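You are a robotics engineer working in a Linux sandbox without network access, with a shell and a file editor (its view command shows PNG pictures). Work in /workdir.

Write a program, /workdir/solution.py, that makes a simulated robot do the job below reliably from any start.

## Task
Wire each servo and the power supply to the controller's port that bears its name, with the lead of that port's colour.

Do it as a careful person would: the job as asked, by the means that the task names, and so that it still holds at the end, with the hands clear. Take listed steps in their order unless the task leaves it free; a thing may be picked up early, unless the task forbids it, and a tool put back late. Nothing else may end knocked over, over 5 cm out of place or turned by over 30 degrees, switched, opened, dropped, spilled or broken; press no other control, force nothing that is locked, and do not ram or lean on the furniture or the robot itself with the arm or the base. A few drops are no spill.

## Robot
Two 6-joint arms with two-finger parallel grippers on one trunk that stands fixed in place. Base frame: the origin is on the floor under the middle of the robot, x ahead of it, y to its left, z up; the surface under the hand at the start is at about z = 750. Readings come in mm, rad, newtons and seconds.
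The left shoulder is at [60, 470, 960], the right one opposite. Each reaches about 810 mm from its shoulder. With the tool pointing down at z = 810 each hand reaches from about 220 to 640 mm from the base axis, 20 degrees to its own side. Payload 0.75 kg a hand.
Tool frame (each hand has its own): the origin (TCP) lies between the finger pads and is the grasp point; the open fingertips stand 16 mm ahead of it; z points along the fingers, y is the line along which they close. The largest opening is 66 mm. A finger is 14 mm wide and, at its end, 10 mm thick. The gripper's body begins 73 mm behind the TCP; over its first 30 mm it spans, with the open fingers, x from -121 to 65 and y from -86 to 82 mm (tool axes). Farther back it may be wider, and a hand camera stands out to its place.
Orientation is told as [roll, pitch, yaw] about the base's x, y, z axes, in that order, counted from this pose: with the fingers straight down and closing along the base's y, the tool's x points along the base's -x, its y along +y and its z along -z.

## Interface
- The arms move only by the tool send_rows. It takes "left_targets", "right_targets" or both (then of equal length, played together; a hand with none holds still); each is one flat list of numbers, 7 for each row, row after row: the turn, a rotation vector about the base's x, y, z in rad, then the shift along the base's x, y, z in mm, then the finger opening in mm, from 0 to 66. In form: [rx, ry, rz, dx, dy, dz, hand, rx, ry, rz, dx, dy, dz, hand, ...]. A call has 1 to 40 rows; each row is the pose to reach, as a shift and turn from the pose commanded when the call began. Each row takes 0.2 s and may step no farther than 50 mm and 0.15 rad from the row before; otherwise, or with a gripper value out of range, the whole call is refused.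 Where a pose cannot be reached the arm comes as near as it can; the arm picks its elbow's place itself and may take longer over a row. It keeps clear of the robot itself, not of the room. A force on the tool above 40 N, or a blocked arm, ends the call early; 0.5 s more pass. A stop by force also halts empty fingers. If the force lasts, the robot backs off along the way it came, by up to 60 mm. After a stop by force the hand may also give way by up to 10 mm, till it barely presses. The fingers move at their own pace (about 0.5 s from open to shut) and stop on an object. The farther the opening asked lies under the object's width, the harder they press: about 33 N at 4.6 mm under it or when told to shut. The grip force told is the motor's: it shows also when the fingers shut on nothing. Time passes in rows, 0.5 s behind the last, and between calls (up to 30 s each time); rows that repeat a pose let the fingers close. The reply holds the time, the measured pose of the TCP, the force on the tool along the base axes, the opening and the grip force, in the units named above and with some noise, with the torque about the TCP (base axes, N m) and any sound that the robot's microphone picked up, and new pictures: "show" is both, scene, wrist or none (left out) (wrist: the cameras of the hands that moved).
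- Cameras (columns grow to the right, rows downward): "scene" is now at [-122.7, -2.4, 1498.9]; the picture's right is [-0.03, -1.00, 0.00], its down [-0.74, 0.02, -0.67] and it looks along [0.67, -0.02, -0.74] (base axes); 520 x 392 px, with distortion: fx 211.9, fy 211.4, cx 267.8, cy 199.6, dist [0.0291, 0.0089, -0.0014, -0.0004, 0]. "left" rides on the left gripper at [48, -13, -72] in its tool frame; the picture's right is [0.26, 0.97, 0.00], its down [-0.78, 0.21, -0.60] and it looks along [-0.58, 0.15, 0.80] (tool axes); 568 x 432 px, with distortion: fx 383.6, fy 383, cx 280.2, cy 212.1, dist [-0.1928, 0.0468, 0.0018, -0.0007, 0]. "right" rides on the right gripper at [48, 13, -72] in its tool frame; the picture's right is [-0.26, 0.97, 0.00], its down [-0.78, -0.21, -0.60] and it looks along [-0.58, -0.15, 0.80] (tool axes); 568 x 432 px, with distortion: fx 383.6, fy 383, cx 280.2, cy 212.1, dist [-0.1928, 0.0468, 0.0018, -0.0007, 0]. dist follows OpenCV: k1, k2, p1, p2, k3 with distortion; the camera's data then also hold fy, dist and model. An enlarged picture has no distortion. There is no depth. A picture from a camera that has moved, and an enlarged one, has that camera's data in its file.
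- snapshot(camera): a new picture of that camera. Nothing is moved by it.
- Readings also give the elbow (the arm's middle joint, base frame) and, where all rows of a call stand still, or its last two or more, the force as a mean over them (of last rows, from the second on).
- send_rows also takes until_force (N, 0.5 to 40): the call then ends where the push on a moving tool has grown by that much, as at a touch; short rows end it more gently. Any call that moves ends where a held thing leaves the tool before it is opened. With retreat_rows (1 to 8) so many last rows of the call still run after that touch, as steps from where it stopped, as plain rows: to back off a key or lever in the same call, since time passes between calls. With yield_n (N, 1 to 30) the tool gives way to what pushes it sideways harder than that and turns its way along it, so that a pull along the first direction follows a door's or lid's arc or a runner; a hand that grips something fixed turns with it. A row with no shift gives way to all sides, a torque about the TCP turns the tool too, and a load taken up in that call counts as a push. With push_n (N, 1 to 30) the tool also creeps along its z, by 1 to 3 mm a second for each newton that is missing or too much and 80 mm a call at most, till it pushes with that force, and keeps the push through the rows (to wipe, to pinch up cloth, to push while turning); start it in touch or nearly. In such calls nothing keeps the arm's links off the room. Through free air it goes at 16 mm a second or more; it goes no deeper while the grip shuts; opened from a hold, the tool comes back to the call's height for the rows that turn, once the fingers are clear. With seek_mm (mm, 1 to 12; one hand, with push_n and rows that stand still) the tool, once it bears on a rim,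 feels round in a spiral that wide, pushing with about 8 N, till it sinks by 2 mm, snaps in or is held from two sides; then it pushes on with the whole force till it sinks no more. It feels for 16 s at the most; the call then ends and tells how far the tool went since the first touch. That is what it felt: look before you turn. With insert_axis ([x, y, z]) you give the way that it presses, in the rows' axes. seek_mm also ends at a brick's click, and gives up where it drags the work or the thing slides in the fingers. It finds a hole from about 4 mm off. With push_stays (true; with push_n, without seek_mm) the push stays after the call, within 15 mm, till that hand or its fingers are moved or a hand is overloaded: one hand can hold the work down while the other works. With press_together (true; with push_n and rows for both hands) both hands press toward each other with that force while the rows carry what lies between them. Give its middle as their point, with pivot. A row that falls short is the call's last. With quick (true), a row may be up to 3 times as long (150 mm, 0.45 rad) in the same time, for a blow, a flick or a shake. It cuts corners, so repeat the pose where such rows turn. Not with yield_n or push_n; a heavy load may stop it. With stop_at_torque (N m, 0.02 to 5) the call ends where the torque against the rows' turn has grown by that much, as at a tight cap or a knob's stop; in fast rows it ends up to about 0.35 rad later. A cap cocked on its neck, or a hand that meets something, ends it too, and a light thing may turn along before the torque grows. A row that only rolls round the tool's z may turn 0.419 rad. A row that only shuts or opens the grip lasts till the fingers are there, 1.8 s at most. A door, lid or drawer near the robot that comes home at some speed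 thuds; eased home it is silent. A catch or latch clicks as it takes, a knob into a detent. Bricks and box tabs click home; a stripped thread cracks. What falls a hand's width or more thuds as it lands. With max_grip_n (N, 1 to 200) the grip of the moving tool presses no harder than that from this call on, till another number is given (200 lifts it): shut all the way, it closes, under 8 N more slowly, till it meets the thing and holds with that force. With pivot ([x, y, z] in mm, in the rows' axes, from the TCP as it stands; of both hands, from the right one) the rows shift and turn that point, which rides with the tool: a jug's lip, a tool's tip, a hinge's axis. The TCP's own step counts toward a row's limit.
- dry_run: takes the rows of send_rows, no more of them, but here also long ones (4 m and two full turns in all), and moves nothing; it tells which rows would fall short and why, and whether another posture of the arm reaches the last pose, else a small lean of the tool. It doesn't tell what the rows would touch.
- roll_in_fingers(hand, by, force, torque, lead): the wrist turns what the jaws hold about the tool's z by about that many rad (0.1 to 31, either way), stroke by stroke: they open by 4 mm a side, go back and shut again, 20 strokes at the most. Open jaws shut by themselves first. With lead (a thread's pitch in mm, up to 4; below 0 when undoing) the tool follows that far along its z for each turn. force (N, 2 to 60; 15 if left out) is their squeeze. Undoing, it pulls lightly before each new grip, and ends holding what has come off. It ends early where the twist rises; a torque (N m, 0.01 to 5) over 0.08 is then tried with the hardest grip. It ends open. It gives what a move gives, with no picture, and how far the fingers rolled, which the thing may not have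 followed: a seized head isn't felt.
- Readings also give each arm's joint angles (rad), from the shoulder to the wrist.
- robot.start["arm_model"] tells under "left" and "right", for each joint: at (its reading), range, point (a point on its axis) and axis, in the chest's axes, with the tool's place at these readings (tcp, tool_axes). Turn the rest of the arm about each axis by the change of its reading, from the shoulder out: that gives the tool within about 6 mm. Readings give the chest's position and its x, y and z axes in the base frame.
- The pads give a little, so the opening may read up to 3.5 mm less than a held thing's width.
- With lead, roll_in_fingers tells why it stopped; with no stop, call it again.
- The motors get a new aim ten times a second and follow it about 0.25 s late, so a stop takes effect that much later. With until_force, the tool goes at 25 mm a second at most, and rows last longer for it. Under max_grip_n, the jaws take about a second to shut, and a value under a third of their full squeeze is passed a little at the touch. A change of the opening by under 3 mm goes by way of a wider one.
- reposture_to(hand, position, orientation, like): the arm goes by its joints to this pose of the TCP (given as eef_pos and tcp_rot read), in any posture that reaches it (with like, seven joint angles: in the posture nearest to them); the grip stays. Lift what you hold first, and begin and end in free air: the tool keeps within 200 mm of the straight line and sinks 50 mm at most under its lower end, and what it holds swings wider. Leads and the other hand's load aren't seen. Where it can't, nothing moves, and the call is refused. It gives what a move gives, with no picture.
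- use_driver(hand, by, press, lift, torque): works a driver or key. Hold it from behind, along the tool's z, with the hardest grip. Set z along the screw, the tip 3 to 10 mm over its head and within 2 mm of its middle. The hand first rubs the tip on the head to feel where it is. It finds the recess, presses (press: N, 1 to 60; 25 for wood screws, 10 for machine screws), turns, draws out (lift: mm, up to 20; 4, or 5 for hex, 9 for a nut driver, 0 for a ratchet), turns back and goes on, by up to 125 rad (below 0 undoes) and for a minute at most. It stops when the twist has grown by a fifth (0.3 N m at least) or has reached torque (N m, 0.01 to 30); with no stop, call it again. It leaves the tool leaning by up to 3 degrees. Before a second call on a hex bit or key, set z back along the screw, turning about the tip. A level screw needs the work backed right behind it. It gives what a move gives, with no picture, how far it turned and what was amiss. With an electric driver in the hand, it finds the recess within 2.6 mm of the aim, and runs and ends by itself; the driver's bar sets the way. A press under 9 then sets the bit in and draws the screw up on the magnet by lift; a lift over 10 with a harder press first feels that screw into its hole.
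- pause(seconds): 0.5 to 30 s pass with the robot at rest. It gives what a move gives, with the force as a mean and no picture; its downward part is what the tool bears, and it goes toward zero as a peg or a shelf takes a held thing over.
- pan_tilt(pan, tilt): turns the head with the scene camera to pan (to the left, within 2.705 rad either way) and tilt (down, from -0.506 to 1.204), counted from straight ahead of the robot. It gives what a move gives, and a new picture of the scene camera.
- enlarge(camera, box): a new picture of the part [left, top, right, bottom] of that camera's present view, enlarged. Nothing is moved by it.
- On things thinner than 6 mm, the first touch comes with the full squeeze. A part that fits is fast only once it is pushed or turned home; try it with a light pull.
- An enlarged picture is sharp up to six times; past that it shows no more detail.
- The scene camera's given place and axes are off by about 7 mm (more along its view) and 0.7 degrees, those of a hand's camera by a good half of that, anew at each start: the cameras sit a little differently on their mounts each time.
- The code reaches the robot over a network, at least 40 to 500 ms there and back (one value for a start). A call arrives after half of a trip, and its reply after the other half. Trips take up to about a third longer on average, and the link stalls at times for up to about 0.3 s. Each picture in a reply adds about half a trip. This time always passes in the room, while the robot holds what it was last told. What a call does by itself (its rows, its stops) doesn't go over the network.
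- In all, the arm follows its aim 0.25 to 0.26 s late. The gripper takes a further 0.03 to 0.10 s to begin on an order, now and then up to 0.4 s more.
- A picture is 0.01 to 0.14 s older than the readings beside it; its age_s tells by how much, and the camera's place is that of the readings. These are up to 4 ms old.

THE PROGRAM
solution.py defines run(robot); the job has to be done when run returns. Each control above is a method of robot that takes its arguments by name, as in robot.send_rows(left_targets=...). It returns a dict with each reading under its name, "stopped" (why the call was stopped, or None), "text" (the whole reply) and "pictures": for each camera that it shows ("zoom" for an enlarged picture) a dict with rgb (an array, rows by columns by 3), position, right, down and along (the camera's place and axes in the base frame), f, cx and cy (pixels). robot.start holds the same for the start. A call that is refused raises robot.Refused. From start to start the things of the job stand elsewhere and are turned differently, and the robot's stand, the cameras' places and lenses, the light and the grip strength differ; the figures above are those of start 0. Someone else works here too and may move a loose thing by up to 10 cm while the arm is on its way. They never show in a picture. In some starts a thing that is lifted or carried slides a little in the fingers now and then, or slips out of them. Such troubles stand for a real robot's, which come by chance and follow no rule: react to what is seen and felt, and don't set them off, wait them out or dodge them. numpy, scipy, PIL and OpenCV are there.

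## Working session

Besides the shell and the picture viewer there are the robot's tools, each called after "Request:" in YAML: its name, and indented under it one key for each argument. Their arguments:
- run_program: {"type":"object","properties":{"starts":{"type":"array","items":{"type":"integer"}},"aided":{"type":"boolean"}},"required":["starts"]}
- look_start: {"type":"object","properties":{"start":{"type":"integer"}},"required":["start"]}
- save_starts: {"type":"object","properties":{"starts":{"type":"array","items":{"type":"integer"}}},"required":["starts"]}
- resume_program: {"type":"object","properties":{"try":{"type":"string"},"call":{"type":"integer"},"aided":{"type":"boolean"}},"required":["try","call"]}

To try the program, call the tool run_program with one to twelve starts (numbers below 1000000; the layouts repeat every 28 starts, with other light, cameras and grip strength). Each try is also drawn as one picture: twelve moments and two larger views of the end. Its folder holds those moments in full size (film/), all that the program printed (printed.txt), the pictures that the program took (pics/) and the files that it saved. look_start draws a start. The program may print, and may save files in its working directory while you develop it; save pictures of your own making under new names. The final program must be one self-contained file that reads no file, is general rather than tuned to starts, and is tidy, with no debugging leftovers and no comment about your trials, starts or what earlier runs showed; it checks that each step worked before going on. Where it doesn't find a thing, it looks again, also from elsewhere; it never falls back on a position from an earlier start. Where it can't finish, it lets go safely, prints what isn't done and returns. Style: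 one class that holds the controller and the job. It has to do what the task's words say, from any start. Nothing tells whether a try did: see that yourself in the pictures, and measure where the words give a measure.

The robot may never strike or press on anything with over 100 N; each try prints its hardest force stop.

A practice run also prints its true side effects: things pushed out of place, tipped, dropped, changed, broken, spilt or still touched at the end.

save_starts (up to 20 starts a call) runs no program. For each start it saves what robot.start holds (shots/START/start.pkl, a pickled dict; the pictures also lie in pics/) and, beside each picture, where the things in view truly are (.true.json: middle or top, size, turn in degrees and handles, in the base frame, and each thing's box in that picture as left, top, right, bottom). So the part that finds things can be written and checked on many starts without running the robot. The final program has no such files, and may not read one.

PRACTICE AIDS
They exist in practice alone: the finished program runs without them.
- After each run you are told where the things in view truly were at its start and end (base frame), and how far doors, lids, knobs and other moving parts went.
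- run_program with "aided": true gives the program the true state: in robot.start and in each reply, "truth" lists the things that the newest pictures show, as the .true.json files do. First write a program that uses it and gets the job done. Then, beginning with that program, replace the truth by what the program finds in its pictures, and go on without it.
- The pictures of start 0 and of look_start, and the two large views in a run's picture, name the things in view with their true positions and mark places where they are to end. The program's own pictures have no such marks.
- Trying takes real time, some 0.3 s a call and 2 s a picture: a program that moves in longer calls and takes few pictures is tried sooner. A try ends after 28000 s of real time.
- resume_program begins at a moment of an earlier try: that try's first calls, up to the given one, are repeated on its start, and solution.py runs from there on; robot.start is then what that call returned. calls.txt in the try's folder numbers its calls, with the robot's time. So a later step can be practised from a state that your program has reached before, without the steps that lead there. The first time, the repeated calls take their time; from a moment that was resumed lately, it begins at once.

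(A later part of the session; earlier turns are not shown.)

```bash
cat /tmp/bash_jobs.1000/5d667a064eee/stdout | tail -40; tail -5 /tmp/bash_jobs.1000/5d667a064eee/stderr; cd /workdir; wc -l dev/*.py solution.py
```

```text
old 943 stages [  0 714  15   6 208] none 107 share pct [53. 71. 96.] jitter x10 50/90/99 [ 0.5  1.   1.7  2.4  3.9  7.6 19.  11.7 47.4]
new 943 stages [  0 726   9   0 208] none 98 share pct [59. 73. 90.] jitter x10 50/90/99 [ 0.5  0.8  0.8  2.4  4.   3.6  9.1 10.  31.4]

real	7m29.265s
user	13m58.038s
sys	0m51.290s
    32 dev/base.py
    42 dev/devlog.py
   412 dev/p1_geometry.py
   224 dev/p2_scene.py
   231 dev/p3_arm.py
   790 dev/p4_job.py
  1641 solution.py
  3372 total
```

```bash
cd /workdir; cat dev/p4_job.py
```

```text
from p3_arm import *  # dev
from devlog import log, show, show_cloud, Recorder, notes, K, angles  # dev


class Wiring:
    """Controls the robot and does the job. A step that does not work raises a RuntimeError."""

    def __init__(self, robot):
        self.robot, self.reply, self.troubles = robot, robot.start, (RuntimeError, ValueError, robot.Refused)
        self.scene, self.rail, self.head = make_view(robot.start["pictures"]["scene"]), np.eye(4), np.eye(4)
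        self.sockets, self.loose, self.order, self.tried, self.crossings = [], [], [], [], {}
        self.eye, self.shadows, self.leads, self.berths, self.arms = None, {}, {}, {}, {}
        for hand, side in HANDS.items():
            camera = inverse(self.reading(hand)) @ make_view(robot.start["pictures"][hand]).pose
            shoulder = np.add(robot.start["arm_model"][hand]["point"][1], robot.start["chest position"])
            self.arms[hand] = Record(shoulder=shoulder, mount=pose(camera[:3, :3], CAMERA_MOUNT * (1, side, 1)),
                                     lessons=[], opening=66.0, held=None)

    # Where the hands are.

    def reading(self, hand):
        rotation = Rotation.from_euler("xyz", self.reply[hand + "_tcp_rot"]).as_matrix() @ TOOL_DOWN
        return inverse(self.rail) @ pose(rotation, self.reply[hand + "_eef_pos"])

    def width(self, hand):
        return self.reply[hand + "_grip_width"]

    def force(self, hand):
        return self.reply[hand + "_wrist_force"] @ self.rail[:3, :3]

    def shoulder(self, hand):
        return carry(inverse(self.rail), self.arms[hand].shoulder)

    def error(self, hand, reading):
        return expected_error(posture_of(self.shoulder(hand), reading), self.arms[hand].lessons)

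    def tool(self, hand):
        """The tool's true pose, as far as it is known."""
        return nudged(self.reading(hand), self.error(hand, self.reading(hand))[0])

    def way_to(self, hand, target):
        """The twist of the readings that brings the tool to a true pose."""
        reading = target
        for _ in range(2):
            reading = nudged(target, -self.error(hand, reading)[0])
        return twist_between(self.reading(hand), reading)

    def as_read(self, hand, tool):
        """Roughly what a hand reads at a true pose."""
        lessons = self.arms[hand].lessons
        return nudged(tool, -lessons[0].error) if lessons else tool

    def strain(self, hand, *tools):
        return max(strain(self.shoulder(hand), self.as_read(hand, tool)) for tool in tools)

    # Moving.

    def rows(self, hand, twists):
        rows = np.array(twists) @ np.kron(np.eye(2), self.rail[:3, :3].T)
        return {hand + "_targets": np.c_[rows, np.full(len(rows), self.arms[hand].opening)].ravel().tolist()}

    def can_pass(self, hand, tools):
        """Whether the robot's own check lets a hand pass through two poses; it is asked when the other hand rests."""
        if any(self.reading(other)[2, 3] < SAFE_Z + 60 for other in HANDS if other != hand):
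            return True
        now = self.tool(hand)
        first, last = (np.arctan2(-tool[0, 1], tool[1, 1]) for tool in (now, tools[0]))
        approach = [pose(turn(yaw * Z) @ TOOL_DOWN, (*place[:2], max(place[2], SAFE_Z)))
                    for yaw, place in ((first, now[:3, 3]), ((first + last) / 2, (now[:3, 3] + tools[0][:3, 3]) / 2))]
        text = self.robot.dry_run(**self.rows(hand, [self.way_to(hand, tool) for tool in approach + tools]))["text"]
        if "fall short" in text: log("   dry:", text[:200])  # dev
        return not set("34") & set(text.partition("fall short: row")[2].partition("(")[0])

    def send(self, hand, twists, **options):
        arm = self.arms[hand]
        self.reply = self.robot.send_rows(**self.rows(hand, twists), **options)
        if notes(self.reply): log("   NOTE:", notes(self.reply)[:220], self.reply[hand + "_wrist_force"])  # dev
        if arm.held and self.width(hand) < 9:
            arm.held = None
            raise RuntimeError("a plug slipped out of the fingers")

    def shift(self, hand, twist):
        distance = np.linalg.norm(twist[3:])
        count = int(max(np.linalg.norm(twist[:3]) / 0.082, distance / 27, 2 * distance ** (1 / 3))) + 1
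        self.send(hand, easing(count) * twist)

    def go(self, hand, target, within=8.0):
        """Go straight to a pose, then make up for what the soft joints fall short, without pressing on anything."""
        self.shift(hand, self.way_to(hand, target))
        made_up = np.zeros(6)
        for _ in range(6):
            miss, force = self.way_to(hand, target), self.force(hand)
            if force[2] > TOUCH_FORCE and -6 < miss[5] < 0:
                miss[5] = max(0, force[2] - TOUCH_FORCE - 3) / 2
            made_up += miss
            blocked = force @ miss[3:] < -2 * TOUCH_FORCE * np.linalg.norm(miss[3:])
            if blocked or not exceeds(miss, within + 1, within) or exceeds(made_up, 12, 32 + within):
                break
            self.shift(hand, miss)
        miss = self.way_to(hand, target)
        log("   go", hand, target[:3, 3], "miss", miss * K, "F", self.reply[hand + "_wrist_force"])  # dev
        if exceeds(miss, within + 4, within + 5):
            raise RuntimeError("the hand did not get where it was sent")

    def follow(self, hand, path):
        """Pass through poses without stopping at each."""
        while path:
            path = path_through([self.tool(hand)] + path)
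            self.send(hand, [self.way_to(hand, tool) for tool in path[:MOST_ROWS]])
            if self.reply["stopped"]:
                raise RuntimeError("the hand was stopped on its way")
            path = path[MOST_ROWS:]

    def run_up(self, hand, target, way, within):
        """Reach a pose by the same run-up again and again, so that the joints' friction is the same each time."""
        back = np.r_[0, 0, 0, -way]
        for gain in (1, 1, 0.7, 0.5, 0.5, 0.5, 0.5, 0.5):
            miss = gain * self.way_to(hand, target)
            self.send(hand, np.r_[easing(4) * (miss + back), miss + (1 - easing(10)) * back])
            miss = self.way_to(hand, target)
            miss[3:] -= 0.5 * (miss[3:] @ unit(way)) * unit(way)
            blocked = self.force(hand) @ unit(way) < -2 * TOUCH_FORCE
            if blocked or not exceeds(miss, within + 0.5, within) or exceeds(miss, 12, 20):
                break
        log("   run_up", hand, target[:3, 3], "gain", gain, "miss", self.way_to(hand, target) * K, "F", self.reply[hand + "_wrist_force"])  # dev
        if exceeds(miss, within + 3, within + 3):
            raise RuntimeError("the hand did not get where it was sent")

    def grip(self, hand, opening):
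        self.arms[hand].opening = opening
        self.send(hand, np.zeros((3, 6)))

    def rise(self, hand):
        if self.tool(hand)[2, 3] < SAFE_Z - 15:
            self.shift(hand, np.r_[0, 0, 0, -10, 0, SAFE_Z - self.tool(hand)[2, 3]])

    def rest(self, hand):
        """Take a hand out of the head's sight, and turn its wrist back if that has flipped over."""
        self.rise(hand)
        self.shift(hand, twist_between(self.reading(hand), inverse(self.rail) @ pose(TOOL_DOWN, RESTS[hand])))
        if self.reply[hand + "_joint angles"][5] < 0:
            log("TROUBLE wrist flipped", self.reply[hand + "_joint angles"])  # dev
            self.reply = self.robot.reposture_to(hand=hand, position=list(RESTS[hand]), orientation=[0, 0, 0],
                                                 like=self.robot.start[hand + "_joint angles"])

    # Looking with the head.

    def zoom(self, low, high):
        """An enlarged view from the head of a box in the rail's frame."""
        to_rail = inverse(self.rail) @ self.head
        pixels = project(changed(self.scene, pose=to_rail @ self.scene.pose), box_corners(low, high))
        size = np.array(self.scene.rgb.shape[1::-1])
        half = size * min(0.5, (np.ptp(pixels, axis=0) / size).max() / 2)
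        middle = np.clip((pixels.min(0) + pixels.max(0)) / 2, half, size - half)
        box = np.r_[middle - half, middle + half].round().astype(int).tolist()
        view = make_view(self.robot.enlarge(camera="scene", box=box)["pictures"]["zoom"])
        return changed(view, pose=to_rail @ view.pose)

    def find_rail(self):
        """Find the rail, the ports, and the device that bears each port's name."""
        for side in (0, 1, -1):
            self.reply = self.robot.pan_tilt(pan=0.35 * side, tilt=0.92)
            self.scene, self.rail = make_view(self.reply["pictures"]["scene"]), np.eye(4)
            overview = self.zoom((350, 200 * side - 300, TABLE_Z), (650, 200 * side + 300, TABLE_Z + TOP_Z))
            rail, ports = find_controller([overview])
            if rail is None:
                continue
            self.rail = rail
            views = [self.zoom((-20, y - 150, 0), (40, y + 150, TOP_Z)) for y in (0, -260, 260)]
            found = fit(views[:1], rail_outline(ports), np.eye(4), spread((0.7, 0.7, 3), 8), 3.5)
            devices = find_devices([changed(view, pose=inverse(found.pose) @ view.pose) for view in views], ports)
            log("rail", rail[:3, 3], found.pose[:3, 3], found.count, found.share, [(d.colour, round(float(d.y), 1), d.pale) for d in devices])  # dev
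            if found.share > 0.6 and devices:
                seen = rail @ fit(views, rail_outline(ports + devices), found.pose, spread(0.5, 3), 1.5).pose
                self.rail = pose(turn(heading(seen) * Z), (*seen[:2, 3], TABLE_Z))
                self.head, self.sockets = self.rail @ inverse(seen), ports + devices
                return
        raise RuntimeError("the controller and the named devices were not found")

    def survey(self):
        """See which sockets are taken, where the loose plugs are and how the leads lie."""
        views = [self.zoom((-250, y - 170, 0), (15, y + 170, 55)) for y in range(-250, 900, 270)]
        for socket in self.sockets:
            socket.short = shortfall(best_view(views, socket_pose(socket)[:3, 3]), socket)
            socket.taken = socket.short is not None
        self.list_loose(views)
        if len(self.loose) < sum(not socket.taken for socket in self.sockets):
            views += [self.zoom((-330, y - 190, 0), (70, y + 190, 0)) for y in (-400, 0, 440)]
            self.list_loose(views)
        self.eye, self.shadows, self.crossings = views[0].pose[:3, 3], find_leads(views), find_crossings(views)
        log("  crossings", self.crossings)  # dev
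        self.raise_leads()
        self.list_hidden()
        show("survey", Record(rgb=mosaic(views, grid(TABLE_XS[:40:-1], TABLE_YS[:80:-1], origin=3 * Z))))  # dev

    def list_loose(self, views):
        self.loose = []
        for plug in find_plugs(views, HUES, TABLE_XS, TABLE_YS):
            mates = self.plugs_of(plug.colour)
            if len(mates) < len(self.sockets_of(plug.colour, taken=False)) and self.is_loose(plug, mates):
                found = track_plug(plug.view, plug.colour, plug.pose, spread((3, 3, 6), (3, 3, 1)), (0, 90))
                if found.share > (0.9 if on_its_side(found.pose) else 0.6):
                    plug.pose = found.pose
                self.loose.append(make_plug(plug.colour, plug.pose))
                log("  plug", plug.colour, plug.pose[:3, 3], angles(plug.pose), round(plug.score, 2), round(found.share, 2))  # dev

    def is_loose(self, plug, mates):
        """Whether a patch of colour is a loose plug, and not a port's label, a plug in a socket or its own mate."""
        eye, place = plug.view.pose[:3, 3], plug.pose[:3, 3]
        x, y, _ = eye + (place - eye) * (SOCKET_Z - eye[2]) / (place[2] - eye[2])
        seated = [np.hypot(x - SEATED_X, y - socket.y) for socket in self.sockets_of(plug.colour, taken=True)]
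        others = seated + [np.linalg.norm(mate.pose[:3, 3] - place) for mate in mates]
        return (plug.score > 2.0 and all(22 < distance < CABLE_LENGTH + 90 for distance in others)
                and not (place[0] > 25 and abs(y) < 2.2 * PORT_PITCH))

    def list_hidden(self):
        """Take a plug that is not seen to be where its cable goes out of sight."""
        for colour in HUES:
            ends = [plug.pose for plug in self.plugs_of(colour)]
            ends += [socket_pose(socket) for socket in self.sockets_of(colour, taken=True)]
            if len(ends) == 1 and (pieces := cable_pieces(ends[0], self.leads[colour], int(CABLE_LENGTH / 10))):
                place = pieces[-1] @ pose(turn(np.pi * Z), (-BODY[0] - SLEEVE, 0, 0))
                self.loose.append(make_plug(colour, place, seen=False))
                log("  plug hidden", colour, place[:3, 3], angles(place), len(pieces))  # dev

    def raise_leads(self, second=None):
        self.leads = {colour: raise_lead(self.eye, flat, colour, self.sockets, second)
                      for colour, flat in self.shadows.items()}

    def plugs_of(self, colour):
        """The loose plugs of a lead, from right to left."""
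        return sorted((plug for plug in self.loose if plug.colour == colour), key=lambda plug: plug.pose[1, 3])

    def sockets_of(self, colour, taken):
        """The taken or the free sockets of a lead, from right to left."""
        return sorted((socket for socket in self.sockets if socket.colour == colour and socket.taken == taken),
                      key=lambda socket: socket.y)

    # Looking with the hands.

    def look(self, hand):
        self.reply = self.robot.pause(seconds=0.5)
        view = make_view(self.robot.snapshot(camera=hand)["pictures"][hand])
        view.tool, view.opening = self.tool(hand), self.width(hand)
        view.pose = view.tool @ self.arms[hand].mount
        view.fingers = [carry(view.tool, solid) for solid in finger_solids(view.opening + 1, 0.8)]
        return view

    def learn(self, hand, view, sockets, solids=()):
        """Measure the hand's true pose against the labels and sockets in a view."""
        reading, tcp = self.reading(hand), view.tool[:3, 3]
        sigma = np.clip(1.3 * self.error(hand, reading)[1], spread(0.5, 1.5), spread(3, (12, 12, 6)))
        outline_of = rail_outline(sockets, [*view.fingers, *solids], tcp)
        found = track(view, outline_of, pose(None, tcp), sigma, 2.5, tries=3)
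        true = inverse(found.pose @ pose(None, -tcp)) @ view.tool
        good = found.count > 15 and found.share > 0.6 and np.abs(twist_between(view.tool, true) / sigma).max() < 4
        log("  learn", hand, found.count, round(found.share, 2), twist_between(view.tool, true) * K, "sd", sigma * K, good)  # dev
        show("learn", view, carry(found.pose, outline_of(view, found.pose)[:, :3]))  # dev
        if good:
            doubt = np.linalg.inv(found.information + np.diag(spread(20, 50) ** -2.0))
            lesson = changed(posture_of(self.shoulder(hand), reading), error=twist_between(reading, true),
                             noise=4 * doubt + np.diag(spread(0.1, 0.25) ** 2))
            self.arms[hand].lessons.append(lesson)
        return good
< truncated lines 265-546 >
        """How far the low parts of the hand reach toward the robot's own base."""
        points = carry(self.rail @ tool, hand_points(round(opening)))
        return BASE_FRONT - points[points[:, 2] < BASE_TOP, 0].min(initial=1000)

    def insertions(self, socket, sockets):
        """The hands and grips with which a plug can be put into a socket, each with its cost."""
        boxes, costs = obstacles(sockets), {}
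        for hand, grip in product(HANDS, grips(PLUG_PITCHES)):
            key = hand, grip.settled.tobytes()
            if key not in costs:
                home = socket_pose(socket) @ grip.settled
                effort, room = self.strain(hand, home), clearance(home, 28, boxes)
                costs[key] = effort + max(0, 6 - room) / 6 if effort < 1 and room > 3 else None
            if costs[key] is not None:
                yield hand, grip, costs[key] + grip.cost

    def remoteness(self, held, lie, spots, insertions):
        """How far a plug that lies at each spot is from its berth, or from the reach of a hand that can connect it."""
        if held.berth is not None:
            return np.abs(spots - held.berth[:3, 3]) @ (1 / 4, 1 / 40, 0) + 10 * abs(heading(lie) - heading(held.berth))
        costs = [cost + 2 * stretch(self.shoulder(hand) - spots, self.as_read(hand, upright(lie) @ grip.pose)).clip(0)
                 for hand, grip, cost in insertions if grip.cost < 0.8]
        return np.min(costs or 0, axis=0) + max(0, abs(heading(lie)) - 1)

    def tension(self, held, lie, spots):
        """The risk, for a plug that lies at each spot, that its cable bulges over the table's edge or is drawn taut."""
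        mate = next(socket for socket in self.sockets if socket.colour == held.colour and socket is not held.socket)
        bulge = 80 * max(0, np.pi / 2 - np.sign(held.socket.y - mate.y) * heading(lie))
        if not mate.taken:
            return brink(spots[:, 0] - bulge)
        chords = np.linalg.norm(spots - (-60, mate.y, 0), axis=1) - 0.8 * CABLE_LENGTH
        return brink(spots[:, 0] - bulge + 0.35 * np.minimum(0, chords)) + np.maximum(0, chords) / 10

    def resting_place(self, hand, plug):
        """Where and how to lay a held plug down: in its berth if it has one, else where it can be connected from."""
        held = self.arms[hand].held
        points = self.in_the_way(make_plug(held.colour, held.origin), own_cable=False)
        spots = grid(np.arange(-175.0, -50, 10), np.arange(TABLE_RIGHT + 60, BERTHS[-1][1] + 1, 15)).reshape(-1, 3)
        exposed = exposure(spots, points)
        costs = exposed + np.linalg.norm(spots - plug[:3, 3], axis=1) / 200
        grip, roll = Record(pose=inverse(held.pose), floor=0.5, opening=18), held_roll(held.pose)
        leans = [0.0] if held.socket.round else [flat - roll for flat in (-np.pi, 0, np.pi) if abs(flat - roll) < 1.9]
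        turns = sum(old.plug.colour == held.colour for old in self.tried)
        steps, insertions, nearest = [], list(self.insertions(held.socket, self.sockets)), KDTree(spots)
        for lean, bearing in product(leans, np.radians(np.arange(-105, 106, 15))):
            lie = rolled(pose(turn(bearing * Z), (BODY[1] + 0.5) * Z), roll + np.clip(lean, -MOST_LEAN, MOST_LEAN))
            swing = abs(bearing - heading(plug))
            extra = swing / 2 + swing ** 2 / 2 + 1.5 * (len(leans) > 1 and (lean > 0) == turns % 2)
            extra += exposed[nearest.query(spots - 45 * lie[:3, 0])[1]] / 2 + self.tension(held, lie, spots)
            steps += [Record(action=None, hand=hand, grip=grip, place=shifted(lie, spot), cost=cost)
                      for spot, cost in zip(spots, costs + extra + self.remoteness(held, lie, spots, insertions))]
        return self.cheapest(steps, points, self.sockets)

    def drag_for(self, plug, cost):
        """The best piece of a plug's cable to pinch, and the way to draw it."""
        points, steps = self.in_the_way(plug, own_cable=False), []
        pieces = cable_pieces(plug.pose, self.leads[plug.colour], 20)
        for k, piece in enumerate(piece for piece in pieces if piece[0, 3] > TABLE_FRONT and piece[1, 3] > TABLE_RIGHT):
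            ways, costs = pulls(plug.pose, piece, points)
            for socket in self.sockets_of(plug.colour, taken=True):
                needed = np.linalg.norm(piece[:3, 3] + ways - (-60, socket.y, 0), axis=1) + 10 * k
                costs += np.maximum(0, needed - 0.8 * CABLE_LENGTH) / 10
            steps += [Record(action=self.drag_cable, hand=hand, grip=grip, place=piece, ways=ways, costs=costs,
                             cost=cost + grip.cost + abs(k - 1) / 8 + costs.min())
                      for hand, grip in product(HANDS, pinches())]
        if not (step := self.cheapest(steps, points, self.sockets)):
            return None
        ends = [changed(step, action=None, place=shifted(step.place, way + 9 * Z), cost=cost, way=way)
                for way, cost in zip(step.ways, step.costs)]
        end = self.cheapest(ends, points, self.sockets)
        return end and changed(step, way=end.way, cost=step.cost + (end.cost - step.costs.min()) / 2)

    def unfitness(self, plug, hand, grip):
        """How badly a hand and a grip serve to take a plug to its berth, or else toward its socket."""
        goal = socket_pose(plug.socket) if plug.berth is None else plug.berth
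        swing = abs(heading(upright(plug.pose, 0) @ grip.pose @ inverse(grip.settled)) - heading(goal))
        effort = self.strain(hand, goal @ grip.settled)
        return min(1, effort / 2) + 3 * (effort > 1) * (0.55 - grip.settled[0, 2]) + 3 * (swing > 2.4)

    def taking(self, plug, action, ways):
        """The best step that takes hold of a plug; each of the ways is a hand, a grip and their cost."""
        tilt = np.linalg.norm(twist_between(upright(plug.pose, 0), upright(plug.pose))[:3])
        places = [(upright(plug.pose, share), 5 * tilt * (1 - share)) for share in ((1, 0.5, 0) if tilt else (0,))]
        steps = [Record(action=action, hand=hand, grip=grip, place=place, cost=cost + extra)
                 for (hand, grip, cost), (place, extra) in product(ways, places)]
        return self.cheapest(steps, self.in_the_way(plug), emptied(self.sockets, plug.socket))

    def step_for(self, plug):
        """Connect a plug that has no berth if it can be gripped well; else move it, or else drag it by its cable."""
        steps = []
        if plug.berth is None and plug.seen and (plug.socket.round or not on_its_side(plug.pose)):
            ways = self.insertions(plug.socket, emptied(self.sockets, plug.socket))
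            steps.append(self.taking(plug, self.reseat if plug.socket.taken else self.connect, ways))
        detour = 3 + sum(old.plug.socket is plug.socket and old.plug.berth is None and old.action != self.connect
                         for old in self.tried)
        if not plug.socket.taken and all(not step or step.cost > detour for step in steps):
            ways = [(hand, grip, detour + grip.cost + self.unfitness(plug, hand, grip))
                    for hand, grip in product(HANDS, grips(MOVE_PITCHES))]
            if move := plug.seen and self.taking(plug, self.move_plug, ways):
                steps.append(move)
                detour += min(2, self.unfitness(plug, move.hand, move.grip))
            if all(not step or step.cost > detour + 1.8 for step in steps):
                steps.append(self.drag_for(plug, detour + 0.8))
        best = min(filter(None, steps), key=lambda step: step.cost, default=None)
        if best:
            best.plug, best.failed = plug, False
            log("   option", best.action.__name__, plug.colour, plug.pose[:2, 3], best.hand, best.grip.par, best.cost)  # dev
        return best

    def make_plan(self):
        """Wire the leads from right to left, but begin with one that lies low; the others first wait on the left."""
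        starts = {socket.colour: socket.y for socket in sorted(self.sockets, key=lambda socket: -socket.y)}
        self.order = sorted(starts, key=starts.get)
        self.order[:2] = sorted(self.order[:2], key=lambda colour: sum(upper == colour for upper, _ in self.crossings))
        self.berths = {colour: pointing_left(*berth) for colour, berth in zip(self.order[1:], BERTHS)}
        log("PLAN", self.order)  # dev

    def must_give_way(self, colour, sockets):
        """Whether a lead that has to wait lies in the way of one that goes into these sockets."""
        plugs, berth = self.plugs_of(colour), self.berths.get(colour)
        if berth is None or len(plugs) < 2 or sum(old.plug.berth is berth for old in self.tried) >= 5:
            return False
        return plugs[0].pose[1, 3] < (berth[1, 3] - LEAD_LENGTH - 100 if len(sockets) == 2 else sockets[0].y + 80)

    def left_plug(self, colour, berth, hoist):
        socket = self.sockets_of(colour, taken=False)[1]
        return changed(self.plugs_of(colour)[1], socket=socket, berth=berth, hoist=hoist)

    def untwisting(self, upper, lower):
        """The left plug of a lead that is twisted round another, to be laid on the far side of that one."""
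        (x, y), beside = self.plugs_of(upper)[1].pose[:2, 3], self.plugs_of(lower)[1].pose[0, 3]
        return self.left_plug(upper, pointing_left(beside + 65 * np.sign(beside - x), y), False)

    def clearing(self, colours):
        """Groups of plugs by which to take leads out of the way: the upper leads first, twisted ones once undone."""
        twisted = [pair for pair, turns in self.crossings.items() if turns > 2 and set(pair) & set(colours)
                   and all(len(self.plugs_of(colour)) == 2 for colour in pair)
                   and sum(old.plug.berth is not None and not old.plug.hoist for old in self.tried) < 4]
        covered = {lower for upper, lower in self.crossings if upper in colours}.union(*twisted)
        yield [self.left_plug(colour, self.berths[colour], True) for colour in colours if colour not in covered]
        yield [self.untwisting(*pair) for pair in twisted]
        yield [self.left_plug(colour, self.berths[colour], True) for colour in colours if colour in covered]

    def agenda(self):
        """Groups of plugs to see to, the most urgent first: those that have come loose, then for lead after lead
        the later leads that are in its way, its right plug and its left plug."""
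        yield [changed(make_plug(socket.colour, socket_pose(socket, socket.short)), socket=socket)
               for socket in self.sockets if socket.taken and socket.short > (2.5 if self.loose else 1.0)
               and sum(old.action == self.reseat and old.plug.socket is socket for old in self.tried) < 3]
        failures = [old.plug.colour for old in self.tried if old.failed]
        order = sorted(filter(self.plugs_of, self.order), key=lambda colour: failures.count(colour) // 6)
        for rank, colour in enumerate(order):
            sockets = self.sockets_of(colour, taken=False)
            yield from self.clearing([other for other in order[rank + 1:] if self.must_give_way(other, sockets)])
            for plug, socket in zip(self.plugs_of(colour), sockets):
                yield [changed(plug, socket=socket)]

    def next_step(self):
        for plugs in self.agenda():
            if step := min(filter(None, map(self.step_for, plugs)), key=lambda step: step.cost, default=None):
                return step
        return None

    # The job.

    def take_step(self, step):
        """Look at the place of a step from close by, plan it again with what is seen there, and do it."""
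        self.tried.append(step)
        self.hover(step)
        for _ in range(3):
            view = self.look(step.hand)
            self.raise_leads(view)
            show_cloud("cloud", view, self.leads)  # dev
            if not self.see_plug(view, step.plug) and step.action != self.drag_cable:
                raise RuntimeError(f"the {step.plug.colour} plug is not where it was")
            self.tried.pop()
            better = self.step_for(step.plug)
            self.tried.append(better or step)
            if not better:
                raise RuntimeError(f"the {step.plug.colour} plug cannot be reached")
            change = twist_between(*(tool_for(either.place, either.grip) for either in (step, better)))
            if better.hand != step.hand:
                self.rest(step.hand)
            settled, step = better.hand == step.hand and not exceeds(change, 20, 20), better
            self.hover(step)
            if settled:
                break
        log("DO", step.action.__name__, step.hand, step.plug.colour, step.place[:3, 3], "->", step.plug.socket.y, step.grip.par, step.cost, getattr(step, "way", ""))  # dev
        step.action(step)

    def recover(self, hand):
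        """Put down what a hand holds, and get it clear."""
        try:
            if self.force(hand)[2] > 2 * TOUCH_FORCE:
                self.shift(hand, np.r_[0, 0, 0, 0, 0, 15])
            if self.arms[hand].held and not self.arms[hand].held.socket.taken:
                tool = self.tool(hand)
                self.go(hand, shifted(tool, (min(0, -60 - tool[0, 3]), 0, 0)), 12)
                self.lay_down(hand)
                return
        except self.troubles as trouble:
            log("TROUBLE in recover", trouble)  # dev
            print(trouble)
        self.let_go(hand)

    def work(self):
        for hand in HANDS:
            self.rest(hand)
        self.find_rail()
        for hand in HANDS:
            self.calibrate(hand)
            self.rest(hand)
        self.survey()
        self.make_plan()
        while len(self.tried) < MOST_STEPS and (step := self.next_step()):
            log("STEP", step.action.__name__, step.hand, step.plug.colour, step.place[:3, 3], "->", step.plug.socket.y, step.grip.par, step.cost, getattr(step, "way", ""), "t", self.reply["clock"])  # dev
            try:
                self.take_step(step)
            except self.troubles as trouble:
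                log("TROUBLE", trouble)  # dev
                print(f"{trouble}; looking again")
                self.tried[-1].failed = True
                self.recover(self.tried[-1].hand)
            self.rest(self.tried[-1].hand)
            self.survey()

    def run(self):
        try:
            self.work()
        except self.troubles as trouble:
            print(trouble)
            for hand in HANDS:
                self.rest(hand)
        undone = [f"the {socket.colour} lead at its {'port' if socket.port else 'device'}"
                  for socket in self.sockets if not socket.taken or socket.short > 2.5]
        if not self.sockets:
            undone = ["all of the wiring"]
        print("Not done: " + ", ".join(undone) if undone else "All leads are plugged in.")
        print("steps", len(self.tried), "failed", sum(s.failed for s in self.tried), "short:", [s.short and round(float(s.short), 1) for s in self.sockets])  # dev


def run(robot):
    robot = Recorder(robot)  # dev
    Wiring(robot).run()
```

```bash
cd /workdir; sed -n 262,550p dev/p4_job.py
```

```text
                             noise=4 * doubt + np.diag(spread(0.1, 0.25) ** 2))
            self.arms[hand].lessons.append(lesson)
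        return good

    def calibrate(self, hand):
        """Find where the hand's camera sits from the fingers' outline, and the arm's error from the rail."""
        arm, side = self.arms[hand], HANDS[hand]
        stands = [pose(TOOL_DOWN, (-105, side * y, SAFE_Z - 20)) for y in np.arange(100, 440, 20)]
        for stand in [stand for stand in stands if self.strain(hand, stand) < 0.3][::3]:
            self.go(hand, stand)
            views = []
            for opening in (36, 66):
                self.grip(hand, opening)
                views.append(changed(self.look(hand), pose=arm.mount))
            guess = search(views[0], finger_outline(views[0].opening), np.eye(4), spread(0.3, 4), 2.0)
            found = fit(views, lambda view, _: finger_outline(view.opening), np.eye(4), spread(0.3, 4), 1.5, guess)
            log("fingers", hand, (inverse(found.pose) @ arm.mount)[:3, 3], found.count, found.share)  # dev
            show("fingers", views[0], carry(found.pose, finger_outline(views[0].opening)[:, :3]))  # dev
            if found.share > 0.6:
                arm.mount = inverse(found.pose) @ arm.mount
                if self.sight(hand, stand[1, 3] - side * 60, 0):
                    for y, yaw in ((130, -60), (240, 0), (200, 60)):
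                        self.sight(hand, side * y, side * yaw)
                    return
        raise RuntimeError(f"the {hand} hand's camera could not be calibrated")

    def sight(self, hand, y, yaw):
        """Look at the rail from about this place and yaw, to learn the arm's error there."""
        place = pose(turn(np.radians(yaw) * Z), (-70 - abs(yaw) / 3, y, SAFE_Z - 28))
        stands = [Record(tool=shifted(place, offset * Y) @ gripping(pitch), cost=abs(offset) / 100 - pitch / 15)
                  for offset, pitch in product(range(-160, 161, 20), (24, 17, 10))]
        self.go(hand, min(stands, key=lambda stand: stand.cost + 5 * max(0.5, self.strain(hand, stand.tool))).tool)
        return self.learn(hand, self.look(hand), self.sockets)

    def see_plug(self, view, plug):
        """Correct a plug's pose from a hand's view; false if no such plug is near its place."""
        xs, ys = (np.arange(middle - 45, middle + 45) for middle in plug.pose[:2, 3])
        best = Record(share=0.62)
        for guess in [plug.pose] + [other.pose for other in find_plugs([view], [plug.colour], xs, ys)[:1]]:
            found = track_plug(view, plug.colour, guess, spread(7, 4), ROLLS, view.fingers)
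            log("  see", plug.colour, found.pose[:3, 3], angles(found.pose), found.count, round(found.share, 2))  # dev
            show("see", view, carry(found.pose, body_outline(plug.colour, view.fingers)(view, found.pose)[:, :3]))  # dev
            if found.share > best.share:
                best, plug.pose, plug.seen = found, found.pose, True
            if best.share > 0.8:
                break
        return best.share > 0.62

    def see_held(self, hand):
        """Measure how the plug sits in the fingers."""
        held, view = self.arms[hand].held, self.look(hand)
        own, fingers = changed(view, pose=self.arms[hand].mount), finger_solids(view.opening + 1, 0.8)
        square, slid = squared(held.pose, view.opening), spread((2, 9, 2), (5, 0.08, 5))
        for guess, sigma, rolls, share in ((square, spread((1.5, 3, 1.5), (1.5, 0.08, 1.5)), (0,), 0.8),
                                           (square, slid, (0,), 0.8),
                                           (nudged(square, np.r_[-0.3 * Y, 0, 0, 0]), slid, (0,), 0.85),
                                           (held.pose, spread(8, (4, 0.4, 4)), (0, 30, -30), 0.7)):
            found = track_plug(own, held.colour, guess, sigma, rolls, fingers)
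            log("  held", found.pose[:3, 3], angles(TOOL_DOWN @ found.pose[:3, :3]), found.count, round(found.share, 2), "at", (view.tool @ found.pose)[:3, 3], "w", view.opening)  # dev
            show("held", own, carry(found.pose, body_outline(held.colour, fingers)(own, found.pose)[:, :3]))  # dev
            if found.share > share:
                held.pose = found.pose
                break
        return view

    # Handling a plug.

    def hover(self, step):
        """Bring the hand to where it can come straight down for a step."""
        hand, hover = step.hand, drawn_back(tool_for(step.place, step.grip), HOVER)
        if exceeds(twist_between(self.tool(hand), hover), 12, 14):
            self.rise(hand)
            self.arms[hand].opening = step.grip.opening
            self.go(hand, shifted(hover, (SAFE_Z - hover[2, 3]) * Z), 20)
        self.arms[hand].opening = step.grip.opening
        self.go(hand, hover, 4)

    def pick(self, step):
        """Come down on a plug, looking at it on the way, and shut the fingers on it."""
        hand, plug, tool = step.hand, step.plug, tool_for(step.place, step.grip)
        self.run_up(hand, drawn_back(tool, 15), 22 * tool[:3, 2], 1.5)
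        before = plug.pose
        if self.see_plug(self.look(hand), plug):
            correction = twist_between(upright(before, 0), upright(plug.pose, 0))
            if exceeds(correction, 15, 8):
                raise RuntimeError(f"the {plug.colour} plug has moved")
            tool = tool_for(nudged(step.place, correction), step.grip)
        self.go(hand, tool, 1.0)
        seat = inverse(self.tool(hand)) @ plug.pose
        self.grip(hand, 0)
        log("  closed", self.width(hand), "before", seat[:3, 3], angles(TOOL_DOWN @ seat[:3, :3]))  # dev
        if not 9.5 < self.width(hand) < 17.5:
            raise RuntimeError(f"the fingers did not shut squarely on the {plug.colour} plug")
        self.arms[hand].held = changed(plug, pose=squared(seat, self.width(hand)), origin=plug.pose)

    def lift(self, hand):
        """Lift the held plug backward, out from under any cable and away from the rail."""
        self.go(hand, drawn_back(self.tool(hand), 30))
        self.see_held(hand)

    def route(self, held, start, end):
        if held.hoist:
            return hoisting_route(start, end, held_roll(held.pose))
        if (end[1, 3] - start[1, 3]) * held.origin[1, 0] > 100:
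            return towing_route(start, end, held.origin)
        return direct_route(start, end)

    def carry_over(self, hand, tool, height):
        """Take the held plug to a height over a pose of the tool, tilting the hand on the way as the arm needs it."""
        held, start = self.arms[hand].held, self.tool(hand)
        end = shifted(tool, (height - (tool @ held.pose)[2, 3]) * Z)
        places, options = self.route(held, start @ held.pose, end @ held.pose), []
        for rank, tilt in enumerate(np.radians((0, 11, 22, -11, 33))):
            stations = [place @ inverse(held.pose) @ pose(turn(tilt * Y)) for place in places]
            kept = [station for station in stations if self.strain(hand, station) < 0.9]
            path = path_through([start] + kept + [end])
            efforts = np.maximum(0, np.array([self.strain(hand, passed) for passed in path]) - 0.5)
            options.append(Record(path=path, cost=efforts @ efforts + 0.25 * (len(stations) - len(kept)) + 0.05 * rank))
            options[-1].kept = kept  # dev
        log("  route", [tuple(int(v) for v in t[:3, 3]) for t in min(options, key=lambda o: o.cost).kept[:3]], np.array([o.cost for o in options]))  # dev
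        self.follow(hand, min(options, key=lambda option: option.cost).path)
        self.go(hand, end, 6)

    def holding_at(self, hand, socket, short):
        """The tool's pose that puts the held plug so far short of being home."""
        held = self.arms[hand].held.pose
        home = rolled(socket_pose(socket), fitting_roll(held, socket)) @ inverse(held)
        room = clearance(home, 16, obstacles(emptied(self.sockets, socket)))
        if abs(home[2, 1]) > 0.35 or room < 0.5 or self.strain(hand, home) > 1.25:
            raise RuntimeError(f"the {socket.colour} plug sits badly in the fingers")
        return shifted(home, -short * X)

    def check_aim(self, hand, socket):
        """Measure both the plug in the fingers and the hand before the socket; false if the socket is not seen."""
        view = self.see_held(hand)
        plug = carry(view.tool @ self.arms[hand].held.pose, box_corners(-BODY - 1, BODY + (NOSE + 1, 1, 1)))
        near = [other for other in self.sockets if abs(other.y - socket.y) < 3.5 * PORT_PITCH]
        return self.learn(hand, view, near, [plug])

    def insert(self, hand, socket):
        self.carry_over(hand, self.holding_at(hand, socket, 52), CARRY_Z)
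        sighted = self.check_aim(hand, socket)
        for seek in (4, 4, 6):
            self.go(hand, self.holding_at(hand, socket, 34), 3)
            for short, within in ((22, 2.5), (15, 1.5)):
                self.run_up(hand, self.holding_at(hand, socket, short), 20 * X, within)
                sighted |= self.check_aim(hand, socket)
            if sighted:
                self.run_up(hand, shifted(self.holding_at(hand, socket, 11), (0, 0.4 * HANDS[hand], 0.5)), 22 * X, 0.7)
                if self.push_home(hand, 2, push_n=15, seek_mm=seek):
                    return
                self.shift(hand, np.r_[0, 0, 0, -26, 0, 0])
                self.see_held(hand)
        raise RuntimeError(f"the {socket.colour} plug did not go in")

    def push_home(self, hand, rows, **options):
        """Push the held plug in; it is home if it snapped or has gone all the way, and stays under a light pull."""
        held, inward = self.arms[hand].held, self.rail[:3, 0].tolist()
        self.send(hand, np.zeros((rows, 6)), insert_axis=inward, **options)
        snapped = "snap" in self.reply["text"]
        log("  pushed", (self.tool(hand) @ held.pose)[:3, 3], self.force(hand))  # dev
        if not snapped:
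            self.send(hand, np.zeros((5, 6)), yield_n=2)
            log("  relaxed", (self.tool(hand) @ held.pose)[:3, 3], self.force(hand))  # dev
        self.shift(hand, np.r_[0, 0, 0, -3, 0, 0])
        sounds = self.reply["text"]
        self.see_held(hand)
        short = SEATED_X - (self.tool(hand) @ held.pose)[0, 3]
        log("  pulled; short", short, self.reply[hand + "_wrist_force"])  # dev
        if "pop" in sounds or (short > 1.5 and not snapped):
            return False
        self.send(hand, np.zeros((5, 6)), insert_axis=inward, push_n=6)
        log("  pushed again", (self.tool(hand) @ held.pose)[:3, 3], self.force(hand))  # dev
        return True

    def let_go(self, hand):
        """Open the fingers and draw them back, wider if they rub on what they held."""
        arm, start = self.arms[hand], self.tool(hand)
        arm.held, opening = None, max(30, arm.opening, self.width(hand) + 14 * (arm.opening == 0))
        for wider in (0, 8):
            self.grip(hand, min(66, opening + wider))
            self.shift(hand, self.way_to(hand, drawn_back(start, 22)))
            if np.linalg.norm(self.force(hand)) < 2 * TOUCH_FORCE:
                break
            self.shift(hand, self.way_to(hand, drawn_back(start, 4)))
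        self.shift(hand, self.way_to(hand, drawn_back(start, 50)))

    def lay_down(self, hand):
        """Lay the held plug flat on an open part of the table; one that is on its side is turned over."""
        held = self.arms[hand].held
        spot = self.resting_place(hand, self.tool(hand) @ held.pose)
        if not spot:
            raise RuntimeError(f"there is no place to lay the {held.colour} plug")
        tool = tool_for(spot.place, spot.grip)
        log("  lay down at", spot.place[:3, 3], angles(spot.place), "tool", tool[:3, 3], spot.cost)  # dev
        self.carry_over(hand, tool, 24 if held.hoist else CARRY_Z)
        self.go(hand, shifted(tool, 15 * Z), 4)
        self.go(hand, tool, 2.0)
        if held.berth is not None:
            held.berth[1, 3] = spot.place[1, 3]
        if abs(tool[2, 1]) > 0.4:
            aside = -np.sign(tool[2, 1]) * unit(tool[:3, 1] * (1, 1, 0))
            show("tip", self.zoom(tool[:3, 3] - 60, tool[:3, 3] + 60)); show("tip", self.look(hand))  # dev
            self.arms[hand].opening, self.arms[hand].held = 22, None
            self.shift(hand, np.r_[0, 0, 0, 24 * aside + 3 * Z])
            show("tip", self.zoom(tool[:3, 3] - 60, tool[:3, 3] + 60)); show("tip", self.look(hand))  # dev
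        self.let_go(hand)

    # The steps of the job.

    def connect(self, step):
        self.pick(step)
        self.lift(step.hand)
        self.insert(step.hand, step.plug.socket)
        self.let_go(step.hand)

    def reseat(self, step):
        """Push home again a plug that has been drawn partly out."""
        self.pick(step)
        self.push_home(step.hand, 10, push_n=10)
        self.let_go(step.hand)

    def move_plug(self, step):
        self.pick(step)
        self.lift(step.hand)
        self.lay_down(step.hand)

    def drag_cable(self, step):
        """Draw a plug that cannot be gripped into the open by its cable."""
        hand, tool = step.hand, tool_for(step.place, step.grip)
        self.run_up(hand, drawn_back(tool, 14), 22 * tool[:3, 2], 1.5)
        self.go(hand, tool, 1.5)
        self.grip(hand, 0)
        if self.reply["stopped"]:
            self.grip(hand, 0)
        log("  pinched", self.width(hand))  # dev
        show("pinch", self.look(hand))  # dev
        if not 0.8 < self.width(hand) < 4.5:
            raise RuntimeError(f"the fingers did not shut on the {step.plug.colour} cable alone")
        self.go(hand, drawn_back(tool, 10), 5)
        self.go(hand, shifted(tool, step.way + 9 * Z), 6)
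        self.go(hand, shifted(tool, step.way + 3 * Z), 3)
        self.let_go(hand)

    # Planning.

    def in_the_way(self, plug, own_cable=True):
        """The points of the leads, less a plug itself and, if so asked, the low part of its own cable."""
        own = self.leads[plug.colour]
        own = own[(np.linalg.norm(own[:, :2] - plug.pose[:2, 3], axis=1) > (36 if own_cable else 190))
                  | (own[:, 2] > plug.pose[2, 3] + 22)]
        top = list(product(np.linspace(-13, 13, 7), np.linspace(-6, 6, 4), [BODY[2] - CABLE_THICKNESS / 2]))
        tops = [carry(upright(other.pose), top) for other in self.loose if other.seen and other.colour != plug.colour]
        return np.vstack([own] + tops + [self.leads[colour] for colour in HUES if colour != plug.colour])

    def cheapest(self, steps, points, sockets):
        """The step that costs least once reach, room, crowding and earlier failures are counted."""
        steps, checked, boxes, refusals = sorted(steps, key=lambda step: -step.cost), [], obstacles(sockets), 0
        while (steps or checked) and refusals < 12:
            checked.sort(key=lambda step: -step.cost)
            if checked and (not steps or checked[-1].cost <= steps[-1].cost):
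                step = checked.pop()
                tool = tool_for(step.place, step.grip)
                if self.can_pass(step.hand, [drawn_back(tool, 110), shifted(tool, (-3, 0, -3))]):
                    return step
                refusals += 1
                checked = [other for other in checked if other.hand != step.hand
                           or exceeds(twist_between(tool, tool_for(other.place, other.grip)), 4, 6)]
                continue
            step = steps.pop()
            tool = tool_for(step.place, step.grip)
            effort = self.strain(step.hand, tool, drawn_back(tool, HOVER))
            room = clearance(tool, step.grip.opening, boxes) if effort < 1 else 0
            if room > 3 and (overhang := self.overhang(tool, step.grip.opening)) < 15:
                step.cost += effort + max(0, 8 - room) / 6 + max(0, overhang + 10) / 8
                step.cost += crowding(tool, step.grip, points) + self.repetition(step)
                checked.append(step)
        return None

    def repetition(self, step):
        """The cost of trying again what was tried at the same place, more so with the same grip."""
        return sum(1.0 + 2.0 * (old.grip is step.grip) for old in self.tried
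                   if old.action == step.action and np.linalg.norm(old.place[:3, 3] - step.place[:3, 3]) < 15)

    def overhang(self, tool, opening):
        """How far the low parts of the hand reach toward the robot's own base."""
        points = carry(self.rail @ tool, hand_points(round(opening)))
        return BASE_FRONT - points[points[:, 2] < BASE_TOP, 0].min(initial=1000)
```

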